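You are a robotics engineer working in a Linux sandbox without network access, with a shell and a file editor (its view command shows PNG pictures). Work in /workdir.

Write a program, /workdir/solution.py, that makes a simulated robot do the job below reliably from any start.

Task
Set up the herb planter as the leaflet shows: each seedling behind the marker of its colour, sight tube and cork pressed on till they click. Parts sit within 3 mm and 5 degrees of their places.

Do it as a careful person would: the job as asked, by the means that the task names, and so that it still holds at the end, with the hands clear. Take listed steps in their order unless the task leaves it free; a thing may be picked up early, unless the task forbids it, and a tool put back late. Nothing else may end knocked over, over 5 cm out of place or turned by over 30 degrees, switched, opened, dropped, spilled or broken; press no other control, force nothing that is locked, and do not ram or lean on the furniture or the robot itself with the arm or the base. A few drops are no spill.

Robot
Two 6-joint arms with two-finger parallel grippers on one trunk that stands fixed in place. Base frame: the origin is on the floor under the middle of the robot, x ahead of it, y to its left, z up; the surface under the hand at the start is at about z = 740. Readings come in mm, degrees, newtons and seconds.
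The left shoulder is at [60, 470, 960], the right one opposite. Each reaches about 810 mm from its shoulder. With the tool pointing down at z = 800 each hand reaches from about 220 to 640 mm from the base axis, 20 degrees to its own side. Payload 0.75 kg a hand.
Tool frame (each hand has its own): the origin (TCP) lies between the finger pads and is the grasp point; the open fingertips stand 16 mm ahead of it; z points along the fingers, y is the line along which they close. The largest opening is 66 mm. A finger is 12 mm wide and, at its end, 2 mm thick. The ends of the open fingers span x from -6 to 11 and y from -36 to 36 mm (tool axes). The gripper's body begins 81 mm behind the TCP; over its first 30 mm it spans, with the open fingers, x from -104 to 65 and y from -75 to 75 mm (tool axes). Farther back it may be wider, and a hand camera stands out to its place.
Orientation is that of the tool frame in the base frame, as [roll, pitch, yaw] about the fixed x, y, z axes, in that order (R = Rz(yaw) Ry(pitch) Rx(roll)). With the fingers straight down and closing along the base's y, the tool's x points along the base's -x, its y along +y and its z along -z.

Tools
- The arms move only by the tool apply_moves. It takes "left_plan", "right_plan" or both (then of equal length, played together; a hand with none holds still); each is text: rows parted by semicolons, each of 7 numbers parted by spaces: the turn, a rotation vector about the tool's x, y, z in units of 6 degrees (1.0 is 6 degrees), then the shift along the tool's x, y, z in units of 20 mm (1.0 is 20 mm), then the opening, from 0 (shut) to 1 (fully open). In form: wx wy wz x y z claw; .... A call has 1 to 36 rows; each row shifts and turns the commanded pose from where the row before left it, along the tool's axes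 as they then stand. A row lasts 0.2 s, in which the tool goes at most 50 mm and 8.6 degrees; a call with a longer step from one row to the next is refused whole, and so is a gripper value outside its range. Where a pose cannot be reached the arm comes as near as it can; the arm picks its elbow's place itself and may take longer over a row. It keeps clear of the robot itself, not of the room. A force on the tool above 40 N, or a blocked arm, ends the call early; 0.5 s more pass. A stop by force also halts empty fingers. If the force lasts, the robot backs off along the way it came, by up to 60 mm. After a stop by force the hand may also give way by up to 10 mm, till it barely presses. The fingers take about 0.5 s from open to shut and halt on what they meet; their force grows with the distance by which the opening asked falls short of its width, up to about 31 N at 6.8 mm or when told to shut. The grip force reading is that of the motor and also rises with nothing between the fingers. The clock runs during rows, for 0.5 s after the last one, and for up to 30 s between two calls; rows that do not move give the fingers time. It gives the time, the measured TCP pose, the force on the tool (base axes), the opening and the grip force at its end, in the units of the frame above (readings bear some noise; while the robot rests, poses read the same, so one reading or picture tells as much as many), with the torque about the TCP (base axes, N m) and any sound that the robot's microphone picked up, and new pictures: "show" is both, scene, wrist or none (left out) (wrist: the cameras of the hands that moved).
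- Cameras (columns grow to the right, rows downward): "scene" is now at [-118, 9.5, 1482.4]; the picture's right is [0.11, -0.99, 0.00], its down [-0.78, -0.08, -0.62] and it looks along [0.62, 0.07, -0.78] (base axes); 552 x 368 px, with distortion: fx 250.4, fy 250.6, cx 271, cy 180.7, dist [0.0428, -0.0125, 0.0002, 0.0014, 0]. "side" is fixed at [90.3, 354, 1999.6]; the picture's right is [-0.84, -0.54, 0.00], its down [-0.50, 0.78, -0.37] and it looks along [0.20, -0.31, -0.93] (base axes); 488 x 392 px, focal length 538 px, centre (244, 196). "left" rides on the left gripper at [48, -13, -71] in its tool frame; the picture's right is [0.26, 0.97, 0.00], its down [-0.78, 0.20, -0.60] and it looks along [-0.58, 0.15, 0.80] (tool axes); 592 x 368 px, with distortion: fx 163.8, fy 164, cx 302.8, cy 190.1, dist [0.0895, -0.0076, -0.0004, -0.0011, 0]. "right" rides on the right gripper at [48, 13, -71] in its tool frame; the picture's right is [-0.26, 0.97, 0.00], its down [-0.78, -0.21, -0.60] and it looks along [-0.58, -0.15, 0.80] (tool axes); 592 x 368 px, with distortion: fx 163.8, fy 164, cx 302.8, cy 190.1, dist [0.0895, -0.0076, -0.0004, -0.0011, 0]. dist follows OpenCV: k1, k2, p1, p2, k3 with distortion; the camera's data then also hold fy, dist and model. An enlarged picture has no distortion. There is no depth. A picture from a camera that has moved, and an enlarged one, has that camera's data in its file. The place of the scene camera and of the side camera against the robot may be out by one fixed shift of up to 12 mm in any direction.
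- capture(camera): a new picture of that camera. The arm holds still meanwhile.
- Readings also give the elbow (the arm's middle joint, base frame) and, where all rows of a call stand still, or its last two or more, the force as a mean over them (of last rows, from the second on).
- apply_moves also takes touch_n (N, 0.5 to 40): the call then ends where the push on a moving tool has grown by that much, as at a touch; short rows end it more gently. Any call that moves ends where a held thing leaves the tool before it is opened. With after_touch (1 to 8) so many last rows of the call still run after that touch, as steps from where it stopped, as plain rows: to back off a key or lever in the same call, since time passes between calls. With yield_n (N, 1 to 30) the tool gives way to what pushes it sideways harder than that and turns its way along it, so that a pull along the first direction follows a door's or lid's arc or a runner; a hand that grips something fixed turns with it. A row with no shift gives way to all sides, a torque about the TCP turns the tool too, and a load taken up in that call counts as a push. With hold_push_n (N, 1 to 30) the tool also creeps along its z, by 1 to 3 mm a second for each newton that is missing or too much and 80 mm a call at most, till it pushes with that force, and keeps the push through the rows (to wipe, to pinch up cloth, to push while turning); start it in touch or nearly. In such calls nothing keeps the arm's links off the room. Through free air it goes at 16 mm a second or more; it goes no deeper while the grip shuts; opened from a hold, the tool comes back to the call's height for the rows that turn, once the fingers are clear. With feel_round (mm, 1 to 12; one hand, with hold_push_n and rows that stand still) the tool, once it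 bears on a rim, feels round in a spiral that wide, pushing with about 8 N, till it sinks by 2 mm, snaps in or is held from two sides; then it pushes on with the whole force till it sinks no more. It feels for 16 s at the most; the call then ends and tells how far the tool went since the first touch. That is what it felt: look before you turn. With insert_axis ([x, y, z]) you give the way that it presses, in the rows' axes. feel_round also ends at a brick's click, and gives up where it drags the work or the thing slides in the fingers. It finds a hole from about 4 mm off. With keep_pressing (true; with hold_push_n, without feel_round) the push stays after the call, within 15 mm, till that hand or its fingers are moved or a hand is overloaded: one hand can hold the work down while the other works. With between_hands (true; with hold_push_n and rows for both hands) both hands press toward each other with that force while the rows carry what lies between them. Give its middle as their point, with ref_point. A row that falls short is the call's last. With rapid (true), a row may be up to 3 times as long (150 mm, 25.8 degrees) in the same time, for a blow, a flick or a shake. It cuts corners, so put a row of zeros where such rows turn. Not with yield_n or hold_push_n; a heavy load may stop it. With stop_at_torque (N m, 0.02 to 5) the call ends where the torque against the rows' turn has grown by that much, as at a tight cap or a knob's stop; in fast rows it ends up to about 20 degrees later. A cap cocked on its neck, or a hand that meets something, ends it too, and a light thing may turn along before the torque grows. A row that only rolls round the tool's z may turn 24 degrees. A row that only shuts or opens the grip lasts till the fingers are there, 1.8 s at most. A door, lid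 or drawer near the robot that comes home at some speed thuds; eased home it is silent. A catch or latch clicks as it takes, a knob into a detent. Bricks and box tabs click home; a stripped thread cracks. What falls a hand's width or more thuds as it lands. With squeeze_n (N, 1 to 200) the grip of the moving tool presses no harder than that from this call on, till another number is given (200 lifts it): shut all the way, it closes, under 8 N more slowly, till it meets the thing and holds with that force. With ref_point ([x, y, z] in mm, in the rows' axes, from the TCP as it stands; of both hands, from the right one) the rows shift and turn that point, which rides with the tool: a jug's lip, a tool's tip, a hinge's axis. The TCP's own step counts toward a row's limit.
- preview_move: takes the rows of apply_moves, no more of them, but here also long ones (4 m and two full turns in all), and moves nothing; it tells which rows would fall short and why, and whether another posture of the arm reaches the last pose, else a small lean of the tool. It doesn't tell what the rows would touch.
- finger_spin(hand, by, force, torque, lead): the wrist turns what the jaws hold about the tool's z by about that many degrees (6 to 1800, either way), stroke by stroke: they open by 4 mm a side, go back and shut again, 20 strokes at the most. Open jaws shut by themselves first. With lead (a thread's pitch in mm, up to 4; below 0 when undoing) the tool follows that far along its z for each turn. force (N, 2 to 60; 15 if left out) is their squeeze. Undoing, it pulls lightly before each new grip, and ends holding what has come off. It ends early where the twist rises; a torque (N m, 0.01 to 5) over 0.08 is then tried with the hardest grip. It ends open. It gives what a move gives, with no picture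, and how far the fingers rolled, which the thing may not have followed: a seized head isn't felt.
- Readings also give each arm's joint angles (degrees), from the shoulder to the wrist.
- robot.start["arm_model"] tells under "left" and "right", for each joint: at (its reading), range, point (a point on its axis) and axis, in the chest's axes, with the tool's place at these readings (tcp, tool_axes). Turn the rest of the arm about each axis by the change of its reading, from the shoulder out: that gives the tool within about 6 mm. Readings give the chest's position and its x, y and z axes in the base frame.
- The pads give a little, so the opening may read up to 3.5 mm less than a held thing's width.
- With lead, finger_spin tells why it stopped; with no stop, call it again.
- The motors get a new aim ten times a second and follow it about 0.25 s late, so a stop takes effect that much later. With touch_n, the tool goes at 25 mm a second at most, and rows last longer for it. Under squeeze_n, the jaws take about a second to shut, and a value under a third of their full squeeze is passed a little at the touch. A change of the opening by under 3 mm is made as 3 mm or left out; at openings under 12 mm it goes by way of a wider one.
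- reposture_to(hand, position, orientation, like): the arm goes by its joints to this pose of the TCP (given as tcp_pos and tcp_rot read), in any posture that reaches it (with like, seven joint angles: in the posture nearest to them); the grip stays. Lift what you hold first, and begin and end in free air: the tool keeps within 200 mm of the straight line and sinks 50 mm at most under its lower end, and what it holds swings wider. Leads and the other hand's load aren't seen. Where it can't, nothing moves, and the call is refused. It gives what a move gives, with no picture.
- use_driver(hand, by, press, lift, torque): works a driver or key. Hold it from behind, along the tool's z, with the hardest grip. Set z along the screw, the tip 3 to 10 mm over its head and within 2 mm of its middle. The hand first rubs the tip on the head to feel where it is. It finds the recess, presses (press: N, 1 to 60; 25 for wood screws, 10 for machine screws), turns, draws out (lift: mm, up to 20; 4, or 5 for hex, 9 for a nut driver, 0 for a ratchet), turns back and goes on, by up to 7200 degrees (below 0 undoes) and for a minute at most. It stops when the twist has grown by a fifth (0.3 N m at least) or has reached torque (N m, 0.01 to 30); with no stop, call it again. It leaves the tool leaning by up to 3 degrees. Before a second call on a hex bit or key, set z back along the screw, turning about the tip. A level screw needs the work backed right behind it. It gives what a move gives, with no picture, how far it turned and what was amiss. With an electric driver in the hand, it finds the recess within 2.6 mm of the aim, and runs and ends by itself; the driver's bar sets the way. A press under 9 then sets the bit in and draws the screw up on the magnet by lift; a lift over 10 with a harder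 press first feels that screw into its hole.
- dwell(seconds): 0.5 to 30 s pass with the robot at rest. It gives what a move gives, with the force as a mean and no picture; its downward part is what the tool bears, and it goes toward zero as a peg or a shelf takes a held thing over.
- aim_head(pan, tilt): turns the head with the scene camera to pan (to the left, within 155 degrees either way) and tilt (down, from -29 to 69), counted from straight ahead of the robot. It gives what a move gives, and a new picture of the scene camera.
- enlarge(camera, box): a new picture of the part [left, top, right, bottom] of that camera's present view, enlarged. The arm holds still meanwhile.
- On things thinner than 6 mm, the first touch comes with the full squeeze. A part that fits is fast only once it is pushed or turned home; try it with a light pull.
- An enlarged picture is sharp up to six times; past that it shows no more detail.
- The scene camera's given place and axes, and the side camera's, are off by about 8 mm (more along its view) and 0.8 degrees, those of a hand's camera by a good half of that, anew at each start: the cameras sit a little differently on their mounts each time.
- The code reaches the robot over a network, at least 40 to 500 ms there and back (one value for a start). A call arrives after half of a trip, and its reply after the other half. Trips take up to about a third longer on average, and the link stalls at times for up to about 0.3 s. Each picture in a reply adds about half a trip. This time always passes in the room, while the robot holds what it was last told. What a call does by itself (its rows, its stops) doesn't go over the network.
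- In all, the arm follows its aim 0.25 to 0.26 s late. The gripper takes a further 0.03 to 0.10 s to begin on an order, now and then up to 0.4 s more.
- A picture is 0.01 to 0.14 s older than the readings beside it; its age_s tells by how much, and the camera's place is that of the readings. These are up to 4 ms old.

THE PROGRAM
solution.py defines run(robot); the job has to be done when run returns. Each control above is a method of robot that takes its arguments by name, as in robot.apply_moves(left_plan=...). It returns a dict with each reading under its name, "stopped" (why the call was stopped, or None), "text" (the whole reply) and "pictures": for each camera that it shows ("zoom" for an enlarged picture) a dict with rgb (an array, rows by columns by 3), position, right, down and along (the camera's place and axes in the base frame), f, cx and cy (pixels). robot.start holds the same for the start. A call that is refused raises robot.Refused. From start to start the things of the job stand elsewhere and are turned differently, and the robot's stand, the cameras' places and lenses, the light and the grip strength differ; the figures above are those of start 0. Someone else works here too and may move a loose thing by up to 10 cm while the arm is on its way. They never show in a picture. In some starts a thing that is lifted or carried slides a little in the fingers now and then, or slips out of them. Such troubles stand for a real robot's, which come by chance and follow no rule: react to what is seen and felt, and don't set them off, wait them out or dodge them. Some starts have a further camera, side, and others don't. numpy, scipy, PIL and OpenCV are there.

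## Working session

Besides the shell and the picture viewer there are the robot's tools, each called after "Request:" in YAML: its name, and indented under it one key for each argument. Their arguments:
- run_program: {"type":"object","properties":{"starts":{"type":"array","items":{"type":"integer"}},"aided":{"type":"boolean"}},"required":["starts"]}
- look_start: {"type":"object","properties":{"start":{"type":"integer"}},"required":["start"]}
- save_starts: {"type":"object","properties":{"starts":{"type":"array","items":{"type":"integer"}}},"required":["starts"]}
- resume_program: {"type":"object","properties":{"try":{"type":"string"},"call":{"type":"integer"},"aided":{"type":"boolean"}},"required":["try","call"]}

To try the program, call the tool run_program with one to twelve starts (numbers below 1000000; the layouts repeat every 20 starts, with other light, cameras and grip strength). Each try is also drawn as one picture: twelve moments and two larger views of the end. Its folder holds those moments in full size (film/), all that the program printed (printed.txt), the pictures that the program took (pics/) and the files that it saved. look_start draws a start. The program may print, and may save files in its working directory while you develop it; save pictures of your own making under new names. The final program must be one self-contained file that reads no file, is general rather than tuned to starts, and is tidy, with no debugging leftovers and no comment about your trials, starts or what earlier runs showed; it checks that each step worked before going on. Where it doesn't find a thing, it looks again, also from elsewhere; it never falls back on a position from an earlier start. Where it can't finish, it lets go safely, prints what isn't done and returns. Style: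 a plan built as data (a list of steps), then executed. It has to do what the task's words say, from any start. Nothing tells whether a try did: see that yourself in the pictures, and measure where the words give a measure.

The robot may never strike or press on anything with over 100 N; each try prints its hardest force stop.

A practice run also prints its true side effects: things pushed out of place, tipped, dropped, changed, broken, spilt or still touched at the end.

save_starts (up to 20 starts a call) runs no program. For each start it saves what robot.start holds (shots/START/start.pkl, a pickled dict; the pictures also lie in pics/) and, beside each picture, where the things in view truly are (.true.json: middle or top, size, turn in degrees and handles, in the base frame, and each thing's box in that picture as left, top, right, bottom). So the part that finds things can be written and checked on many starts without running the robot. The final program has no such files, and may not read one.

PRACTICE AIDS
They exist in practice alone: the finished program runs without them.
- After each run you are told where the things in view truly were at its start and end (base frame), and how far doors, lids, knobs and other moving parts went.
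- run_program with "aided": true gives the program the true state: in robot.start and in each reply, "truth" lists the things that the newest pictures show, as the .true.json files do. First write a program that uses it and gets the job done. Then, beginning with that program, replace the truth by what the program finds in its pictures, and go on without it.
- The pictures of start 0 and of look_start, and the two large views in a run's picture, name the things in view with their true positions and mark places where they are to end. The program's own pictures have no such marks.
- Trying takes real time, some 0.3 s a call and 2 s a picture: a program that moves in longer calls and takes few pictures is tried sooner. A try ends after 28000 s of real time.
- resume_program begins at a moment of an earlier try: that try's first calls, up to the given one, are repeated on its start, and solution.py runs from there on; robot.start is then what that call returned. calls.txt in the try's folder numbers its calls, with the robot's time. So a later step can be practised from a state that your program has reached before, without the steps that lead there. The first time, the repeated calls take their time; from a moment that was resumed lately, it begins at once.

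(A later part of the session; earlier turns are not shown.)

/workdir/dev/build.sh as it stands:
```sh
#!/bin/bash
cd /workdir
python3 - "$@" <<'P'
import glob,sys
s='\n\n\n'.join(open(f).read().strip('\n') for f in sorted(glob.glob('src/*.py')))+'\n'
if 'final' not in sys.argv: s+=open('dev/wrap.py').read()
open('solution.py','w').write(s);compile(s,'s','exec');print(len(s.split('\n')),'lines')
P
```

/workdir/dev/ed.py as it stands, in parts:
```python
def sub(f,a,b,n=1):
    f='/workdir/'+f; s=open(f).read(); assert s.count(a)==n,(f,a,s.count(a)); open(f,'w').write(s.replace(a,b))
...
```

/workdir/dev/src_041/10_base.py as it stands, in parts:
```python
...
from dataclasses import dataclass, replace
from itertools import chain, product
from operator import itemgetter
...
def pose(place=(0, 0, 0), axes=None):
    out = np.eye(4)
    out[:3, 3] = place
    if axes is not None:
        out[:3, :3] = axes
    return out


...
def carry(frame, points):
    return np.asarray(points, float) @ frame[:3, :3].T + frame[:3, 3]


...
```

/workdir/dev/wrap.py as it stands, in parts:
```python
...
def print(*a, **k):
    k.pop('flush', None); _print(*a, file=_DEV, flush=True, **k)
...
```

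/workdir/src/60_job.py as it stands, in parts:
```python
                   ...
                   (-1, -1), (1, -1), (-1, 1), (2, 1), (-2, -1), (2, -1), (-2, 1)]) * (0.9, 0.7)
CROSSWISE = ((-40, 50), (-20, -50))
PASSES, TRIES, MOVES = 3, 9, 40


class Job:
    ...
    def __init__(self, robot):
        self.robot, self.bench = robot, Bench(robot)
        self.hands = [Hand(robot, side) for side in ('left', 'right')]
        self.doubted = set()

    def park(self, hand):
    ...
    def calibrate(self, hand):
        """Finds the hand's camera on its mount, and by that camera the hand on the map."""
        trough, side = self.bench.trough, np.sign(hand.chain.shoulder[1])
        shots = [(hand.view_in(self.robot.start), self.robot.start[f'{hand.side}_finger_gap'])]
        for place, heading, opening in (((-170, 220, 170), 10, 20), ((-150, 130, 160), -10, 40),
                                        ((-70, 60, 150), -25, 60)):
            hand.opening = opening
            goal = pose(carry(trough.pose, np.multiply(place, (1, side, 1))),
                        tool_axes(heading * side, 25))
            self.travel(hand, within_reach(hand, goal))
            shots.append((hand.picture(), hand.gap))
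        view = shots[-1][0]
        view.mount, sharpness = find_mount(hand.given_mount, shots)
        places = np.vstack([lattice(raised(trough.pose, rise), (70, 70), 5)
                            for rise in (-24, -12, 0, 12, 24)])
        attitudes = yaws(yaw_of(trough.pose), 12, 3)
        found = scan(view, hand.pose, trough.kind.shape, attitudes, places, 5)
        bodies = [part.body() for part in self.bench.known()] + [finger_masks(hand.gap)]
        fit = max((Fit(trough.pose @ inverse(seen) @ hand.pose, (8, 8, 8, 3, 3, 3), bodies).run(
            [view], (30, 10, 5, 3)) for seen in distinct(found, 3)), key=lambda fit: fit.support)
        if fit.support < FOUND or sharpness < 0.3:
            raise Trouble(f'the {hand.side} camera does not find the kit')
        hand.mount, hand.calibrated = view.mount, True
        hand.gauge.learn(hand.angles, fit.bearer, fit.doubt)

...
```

View /workdir/dev/o.png

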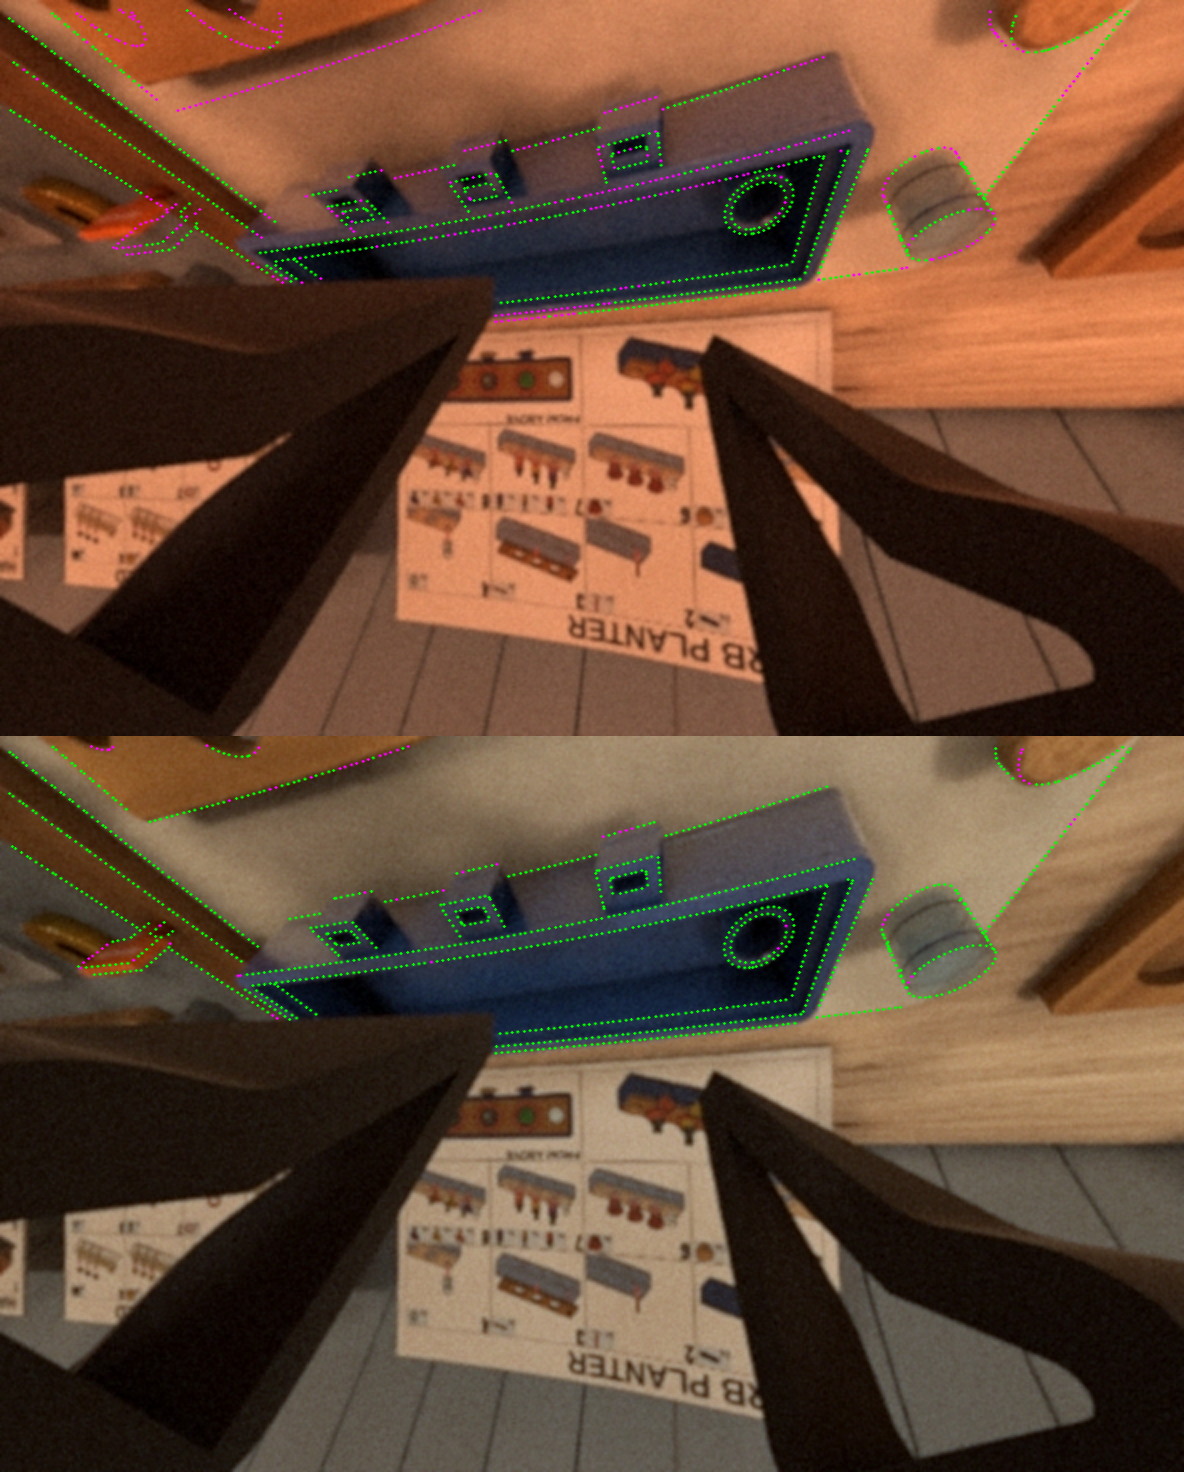

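```bash
cd /workdir/dev && python3 - <<'E'
from ed import *
sub('src/10_base.py','from itertools import chain, product','from itertools import chain, cycle, product')
sub(J,'''CROSSWISE = ((-40, 50), (-20, -50))
''','''CROSSWISE = ((-40, 50), (-20, -50))
VIEWPOINTS = (((-170, 220, 170), 10, 20), ((-150, 130, 160), -10, 40), ((-70, 60, 150), -25, 60))
ELSEWHERE = np.array([(0, 0, 0), (-30, 0, 15), (0, 30, 15), (-30, -30, 30)])
''')
sub(J,'''        self.doubted = set()
''','''        self.doubted, self.offsets = set(), {hand: cycle(ELSEWHERE) for hand in self.hands}
''')
sub(J,'''        """Finds the hand's camera on its mount, and by that camera the hand on the map."""
        trough, side = self.bench.trough, np.sign(hand.chain.shoulder[1])
''','''        """Finds the hand's camera on its mount, and by that camera the hand on the map.

        Each new attempt looks from other places.
        """
        trough, side = self.bench.trough, np.sign(hand.chain.shoulder[1])
        offset = next(self.offsets[hand])
''')
sub(J,'''        for place, heading, opening in (((-170, 220, 170), 10, 20), ((-150, 130, 160), -10, 40),
                                        ((-70, 60, 150), -25, 60)):
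            hand.opening = opening
            goal = pose(carry(trough.pose, np.multiply(place, (1, side, 1))),
''','''        for place, heading, opening in VIEWPOINTS:
            hand.opening = opening
            goal = pose(carry(trough.pose, (place + offset) * (1, side, 1)),
''')
E
python3 -c "
import pickle,itertools,sys; print(sys.version); pickle.dumps(itertools.cycle([1,2]))"; cat ../src/55_reach.py
```

```text
3.13.15 (main, Aug  5 2026, 12:25:43) [GCC 15.3.0]
# ---------------------------------------------------------------------------------- reach

PAD = np.array([2.0, 0.0, 12.0])
TIP = np.array([7.0, 0.0, 16.0])
LIFT = 28.0
HOVER = 10.0
SPARE = 13.0


def tool_axes(heading, tilt):
    """The tool's axes when its fingers point down, tilted out toward heading."""
    return turn([0, 0, heading]) @ turn([0, -tilt, 0]) @ np.diag([-1.0, 1, -1])


def wires(pairs, spacing):
    return np.vstack([np.linspace(a, b, int(norm(np.subtract(b, a)) / spacing) + 2)
                      for a, b in pairs])


def cage(low, high):
    corners = box_corners(low, high)
    return [(a, b) for a in corners for b in corners if (a < b).sum() == 1 and (a > b).sum() == 0]


FINGER = wires([((-6, 0, 16), (-26, 6.6, -50)), ((11, 0, 16), (12, 6.6, -50)),
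                ((-6, 2.9, 16), (-26, 24, -50)), ((11, 2.9, 16), (21, 30, -50)),
                ((2, 2.9, 16), (0, 28, -50)), ((33, 6, -48), (33, 31, -48)),
                ((33, 6, -60), (33, 31, -60))], 3)
HOUSING = wires(cage((-30, -75, -111), (30, 75, -81)) + cage((-104, -35, -140), (-30, 35, -81))
                + cage((42, -25, -95), (65, 25, -65)) + cage((-35, -35, -200), (35, 35, -111)), 9)


def clearances(bench, points, others):
    """The least distance of the points from each of the other parts."""
    gaps = []
    for other in others:
        shape, local = other.kind.shape, carry(inverse(other.pose), points)
        near = ((local > shape.low - 30) & (local < shape.high + 30)).all(axis=1)
        gaps.append(shape.clearance(local[near]).min() if near.any() else 30.0)
    return np.array(gaps + [(points[:, 2] - bench.board.pose[2, 3] + BOARD[2]).min()])


def housing_clearances(bench, tool, others):
    """As clearances, for the gripper's body, which also keeps off the leaflet and other kits."""
    points = carry(tool, HOUSING)
    local = carry(inverse(bench.board.pose), points)
    beside = np.maximum(local[:, 2] - 35, BOARD[1] + 20 - np.abs(local[:, 1]))
    behind = BOARD[0] + 35 + 0.15 * local[:, 2] - local[:, 0]
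    return np.r_[clearances(bench, points, others), beside.min(), behind.min()]


def fingers_at(tool, gap):
    return carry(tool, np.vstack(finger_points(FINGER, gap)))


@dataclass(eq=False)
class Grip:
    """One hand on a part: the tool's pose in the part's frame and the part's width there.

    A grip that is already made has some leeway, in mm, against the limits of a planned one.
    """
    hand: Hand
    tool: np.ndarray
    width: float
    cost: float = 0.0
    spare: float = SPARE
    leeway: float = 0.0

    @property
    def opening(self):
        return min(self.width + self.spare, Hand.WIDEST)


def rise_over(part, tool):
    """How far the tool rises from its grip till its fingertips are over the part."""
    top = carry(part.pose, box_corners(part.kind.shape.low, part.kind.shape.high))[:, 2].max()
    return top - carry(tool, FINGER)[:, 2].min() + 8


def grips_on(kind, hands):
    """Each way to hold a kind of part that stands upright. Fingers set awry reach in farther."""
    for hand, (y, width), heading, tilt in product(hands, kind.holds, kind.headings,
                                                   range(10, kind.tilt + 1, 5)):
        axes, farther = tool_axes(heading, tilt), abs(np.radians(heading)) * width / 2
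        place = (farther, y, kind.low - (FINGER @ axes[2]).min()) - axes @ PAD * (1, 1, 0)
        yield Grip(hand, pose(place, axes), width,
                   ((tilt - 20) / 45) ** 2 + abs(heading) / 12 + abs(y) / 200)


def fallen_grips_on(kind, hands):
    """Each way to hold a kind of part that has fallen over. The fingertips may graze the ground."""
    for hand, (y, width), pitch, heading, tilt in product(hands, kind.holds, kind.falls, (0, 180),
                                                          range(-35, 46, 10)):
        rest, axes = kind.shape.pitched(pitch), tool_axes(heading, tilt)
        place = carry(rest, (0, y, kind.low + 8)) - axes @ PAD
        place[2] = max(place[2], -(FINGER @ axes[2]).min())
        yield Grip(hand, inverse(rest) @ pose(place, axes), width, (tilt / 60) ** 2)


def pinches_on(part, hands):
    """Random ways to take a part from above, squarely, by whatever piece comes between the jaws."""
    random, shape = np.random.default_rng(), part.kind.shape
    points = carry(part.pose, shape.cloud(2))
    for hand in hands * 2000:
        spin = random.uniform(0, 360) if part.kind.round else random.choice((0, 180))
        across = part.pose[:3, :3] @ turn(spin * UP)[:, random.integers(3)] * random.choice((1, -1))
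        along, tilt = unit(np.cross(UP, across)), random.uniform(-45, 45)
        axes = np.c_[along, across, np.cross(along, across)] @ turn([0, tilt, 0])
        place = random.choice(points) - axes @ PAD
        place[2] = max(place[2] - random.uniform(0, 9),
                       points[:, 2].min() - (FINGER @ axes[2]).min() + 15 * abs(across[2]))
        local = (points - place) @ axes
        local = local[(np.abs(local[:, 0] - PAD[0]) < 7) & (local[:, 2] < TIP[2] - 2)]
        if len(local) < 4 or abs(across[2]) > 0.65:
            continue
        ends = local[[local[:, 1].argmin(), local[:, 1].argmax()]]
        tool = inverse(part.pose) @ pose(place + across * ends[:, 1].mean(), axes)
        skew, width, _ = np.abs(ends[1] - ends[0])
        bite = TIP[2] - ends[:, 2].max()
        grip = Grip(hand, tool, width, skew / 12 + 3 / bite + (tilt / 45) ** 2
                    + norm(carry(tool, PAD) - shape.middle) / 40, 9)
        if min(width, bite) > 3 and shape.clearance(fingers_at(tool, grip.opening)).min() > 2:
            yield grip


def touches_on(kind, hands):
    """Each way to set the shut fingertips on the top of a kind of part."""
    for hand, tilt in product(hands, range(5, 46, 5)):
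        axes = tool_axes(0, tilt)
        yield Grip(hand, pose(kind.shape.high[2] * UP - axes @ TIP, axes), 0, (tilt / 30) ** 2, 0)


def posture_cost(grip, tool, rise):
    """Grows with a stretched arm, a straight or twisted wrist and a flat tool."""
    hand = grip.hand
    stretch = max(norm(hand.gauge.arm(raised(tool, height))) for height in (0, rise))
    if stretch > hand.LONGEST + grip.leeway:
        return np.inf
    angles, limits = hand.gauge.posture(tool), hand.chain.limits
    spare = np.minimum(angles - limits[:, 0], limits[:, 1] - angles) / (5, 1, 1, 8, 8, 8)
    return np.exp((stretch - hand.LONGEST) / 10) + np.exp((18 - angles[4]) / 6) \
        + (angles[3] / 100) ** 2 + (angles[5] / 150) ** 2 + np.exp(4 - 2 * spare.min()) \
        + (max(128 - lean_of(tool), 0) / 10) ** 2


def crowding_cost(bench, part, grip, tool, graze):
    """Grows as the open fingers, raised by graze, or the gripper's body come near other things."""
    others = bench.known(part)
    fingers = clearances(bench, fingers_at(raised(tool, graze), grip.opening), others)
    housing = housing_clearances(bench, tool, others)
    if min(fingers.min() - 0.8, housing.min() - 5) < -grip.leeway:
        return np.inf
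    return np.exp(-fingers / 2.5).sum() + 2 * np.exp(-housing / 6).sum()


def stances(bench, part, frame, grips, rise):
    """For each grip on the part at frame: its least cost, and the part's spin that gives that."""
    spins = yaws(0, 175, 10) if part.kind.round and abs(frame[2, 2]) > 0.7 else [np.eye(4)]
    table = dict.fromkeys(grips, (np.inf, None))
    for grip in table:
        for cost, spin in sorted(((posture_cost(grip, frame @ spin @ grip.tool, rise), spin)
                                  for spin in spins), key=FIRST):
            if cost >= min(table[grip][0], 30):
                break
            cost += crowding_cost(bench, part, grip, frame @ spin @ grip.tool,
                                  3 if fallen(frame) else 1.4)
            table[grip] = min(table[grip], (cost, spin), key=FIRST)
    return table


def stops(bench, part, attitudes, berths=(), margin=12):
    """Steps to free places where the part could wait, each with the part's attitude there."""
    shape = part.kind.shape
    places = [(replace(step, name='stop'), np.eye(4)) for step in berths]
    places += [(Step('stop', part.name, 'board', tuple(spot), 5), attitude) for spot, attitude
               in product(sorted(lattice(np.eye(4), BOARD[:2] - 35, 45), key=norm), attitudes)]
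    for step, attitude in places:
        frame = bench.seat(step) @ attitude
        others = bench.known(part, bench.board, bench.placed(step.base))
        edges = np.vstack([carry(other.pose, other.kind.shape.cloud())
                           for other in [bench.board, *others]])
        gaps = clearances(bench, carry(frame, shape.cloud()), others)[:-1]
        if min([*gaps, shape.clearance(carry(inverse(frame), edges)).min()]) > margin:
            yield step, attitude


def next_carry(bench, hands, part, step):
    """The best carry toward the step's place, if any: straight there, or to a stop for a new grip.

    Returns the grip, the part's spin in it, the step that it ends with and the attitude there.
    """
    kind, holders = part.kind, [hand for hand in hands if hand.part is part]
    lying = fallen(part.last if holders else part.pose)
    grips = [*grips_on(kind, hands), *fallen_grips_on(kind, hands * int(lying))]
    rise = max(kind.shape.high[2] - kind.low + 7, LIFT)
    starts = {Grip(hand, inverse(hand.hold), hand.held_gap, leeway=3): (0, np.eye(4))
              for hand in holders} or stances(bench, part, part.pose, grips, rise)
    starts = {grip: start for grip, start in starts.items() if start[0] < np.inf}
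    attitudes = [np.eye(4)] * kind.stands + [kind.shape.pitched(pitch, yaw) for pitch, yaw in
                                             product(kind.falls[:int(lying)], range(0, 360, 30))]
    places = stops(bench, part, attitudes, [] if kind.stands else bench.berths(part))
    best, rest = (np.inf, None), {}
    for tried, (place, attitude) in enumerate(chain([(step, np.eye(4))], places)):
        if best[0] < 3.15 + 0.15 * tried or tried > 120 or not starts:
            break
        table = stances(bench, part, bench.seat(place) @ attitude, [*grips, *starts],
                        max(rise, place.clear + HOVER))
        onward = 2 + min(table[grip][0] + rest[grip] for grip in grips) if rest else 0
        costs = {grip: grip.cost + cost + onward for grip, (cost, _) in table.items()}
        rest = {grip: min(costs[grip], rest.get(grip, np.inf)) for grip in grips}
        for grip, (cost, spin) in starts.items():
            if cost + costs[grip] < best[0]:
                best = (cost + costs[grip], (grip, spin, place, attitude @ table[grip][1]))
    return best[1]


def righted(kind, axes):
    """These axes of a part, turned toward the nearest way in which it rests: fully, then less."""
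    rests = [kind.shape.pitched(pitch) @ spin for pitch, spin
             in product((0,) * kind.stands + kind.falls, yaws(0, 180, 10 if kind.round else 180))]
    top = max((axes @ rest[2, :3] for rest in rests), key=lambda top: top[2])
    way = unit(np.cross(top, UP)) * np.degrees(np.arccos(min(top[2], 1)))
    return [turn(share * way) @ axes for share in (1, 0.7, 0.4, 0)]


def way_out(bench, hands, part):
    """A pinch on a part that lies too awkwardly for a proper grip, and its pose in the open."""
    def cost(grip, frame):
        posture = grip.cost + posture_cost(grip, frame @ grip.tool, LIFT)
        return posture if posture > 9 else \
            posture + crowding_cost(bench, part, grip, frame @ grip.tool, 1)

    ranked = sorted(((cost(grip, part.pose), grip) for grip in pinches_on(part, hands)), key=FIRST)
    turned = righted(part.kind, (inverse(bench.board.pose) @ part.pose)[:3, :3])
    for margin, axes in product((26, 8), turned):
        attitudes = [raised(part.kind.shape.resting(turn(yaw * UP) @ axes), 3)
                     for yaw in (0, 45, -45, 90, -90)]
        frames = [bench.seat(step) @ attitude
                  for step, attitude in stops(bench, part, attitudes, margin=margin)]
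        for (start, grip), frame in product(ranked[:12], frames):
            if start + cost(grip, frame) < 9:
                return grip, frame
    raise Trouble(f'no hand can get at the {part.name}')


def lift_for(bench, hand):
    """How far the hand has to rise for the part in it to come free."""
    points = carry(hand.pose @ hand.hold, hand.part.kind.shape.cloud())
    return next((height for height in np.arange(LIFT, 90, 8)
                 if clearances(bench, points + height * UP, bench.known()).min() > 3), LIFT)


def within_reach(hand, frame):
    """The frame, drawn toward the shoulder till the arm reaches it."""
    while norm(hand.gauge.arm(frame)) > hand.LONGEST:
        frame = pose(frame[:3, 3] - 3 * unit(hand.gauge.arm(frame) * (1, 1, 0)), frame[:3, :3])
    return frame


def way_to(bench, hand, goal):
    """Three stretches of joint angles (up, across, down) that keep clear of all that is mapped."""
    others, ways = bench.known(), []

    def over(frame, height):
        return within_reach(hand, raised(frame, max(height - frame[2, 3], 0)))

    def gap(angles):
        tool = hand.gauge.pose(angles)
        points = fingers_at(tool, hand.gap if hand.part else max(hand.gap, hand.opening))
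        if hand.part:
            points = np.vstack([points, carry(tool @ hand.hold, hand.part.kind.shape.cloud())])
        return min(clearances(bench, points, others).min(),
                   housing_clearances(bench, tool, others).min())

    lowest = min(hand.pose[2, 3], goal[2, 3])
    ends = max(6 - gap(hand.angles), 0)
    bows = (0, 0.3 * norm((goal - hand.pose)[:2, 3])) if hand.part else (0,)
    for height, bow in product(np.arange(lowest + 10, lowest + 200, 20), bows):
        up = hand.line(hand.angles, over(hand.pose, height), 20)
        across = hand.swing(up[-1], over(goal, height), 30 if hand.part else 35, bow)
        down = hand.line(across[-1], goal, 15)
        between = [(a + b) / 2 for a, b in zip([up[-1], *across], across)]
        least = min(min(map(gap, across + between)) - 8, min(map(gap, up + down)) + ends)
        ways.append((least, [up, across, down]))
        if least > 5:
            break
    return max(ways, key=FIRST)[1]<string>:2: DeprecationWarning: Pickle, copy, and deepcopy support will be removed from itertools in Python 3.14.
```

```bash
cd /workdir && dev/build.sh && cat dev/opt.json
```

```text
2430 lines
{}
```

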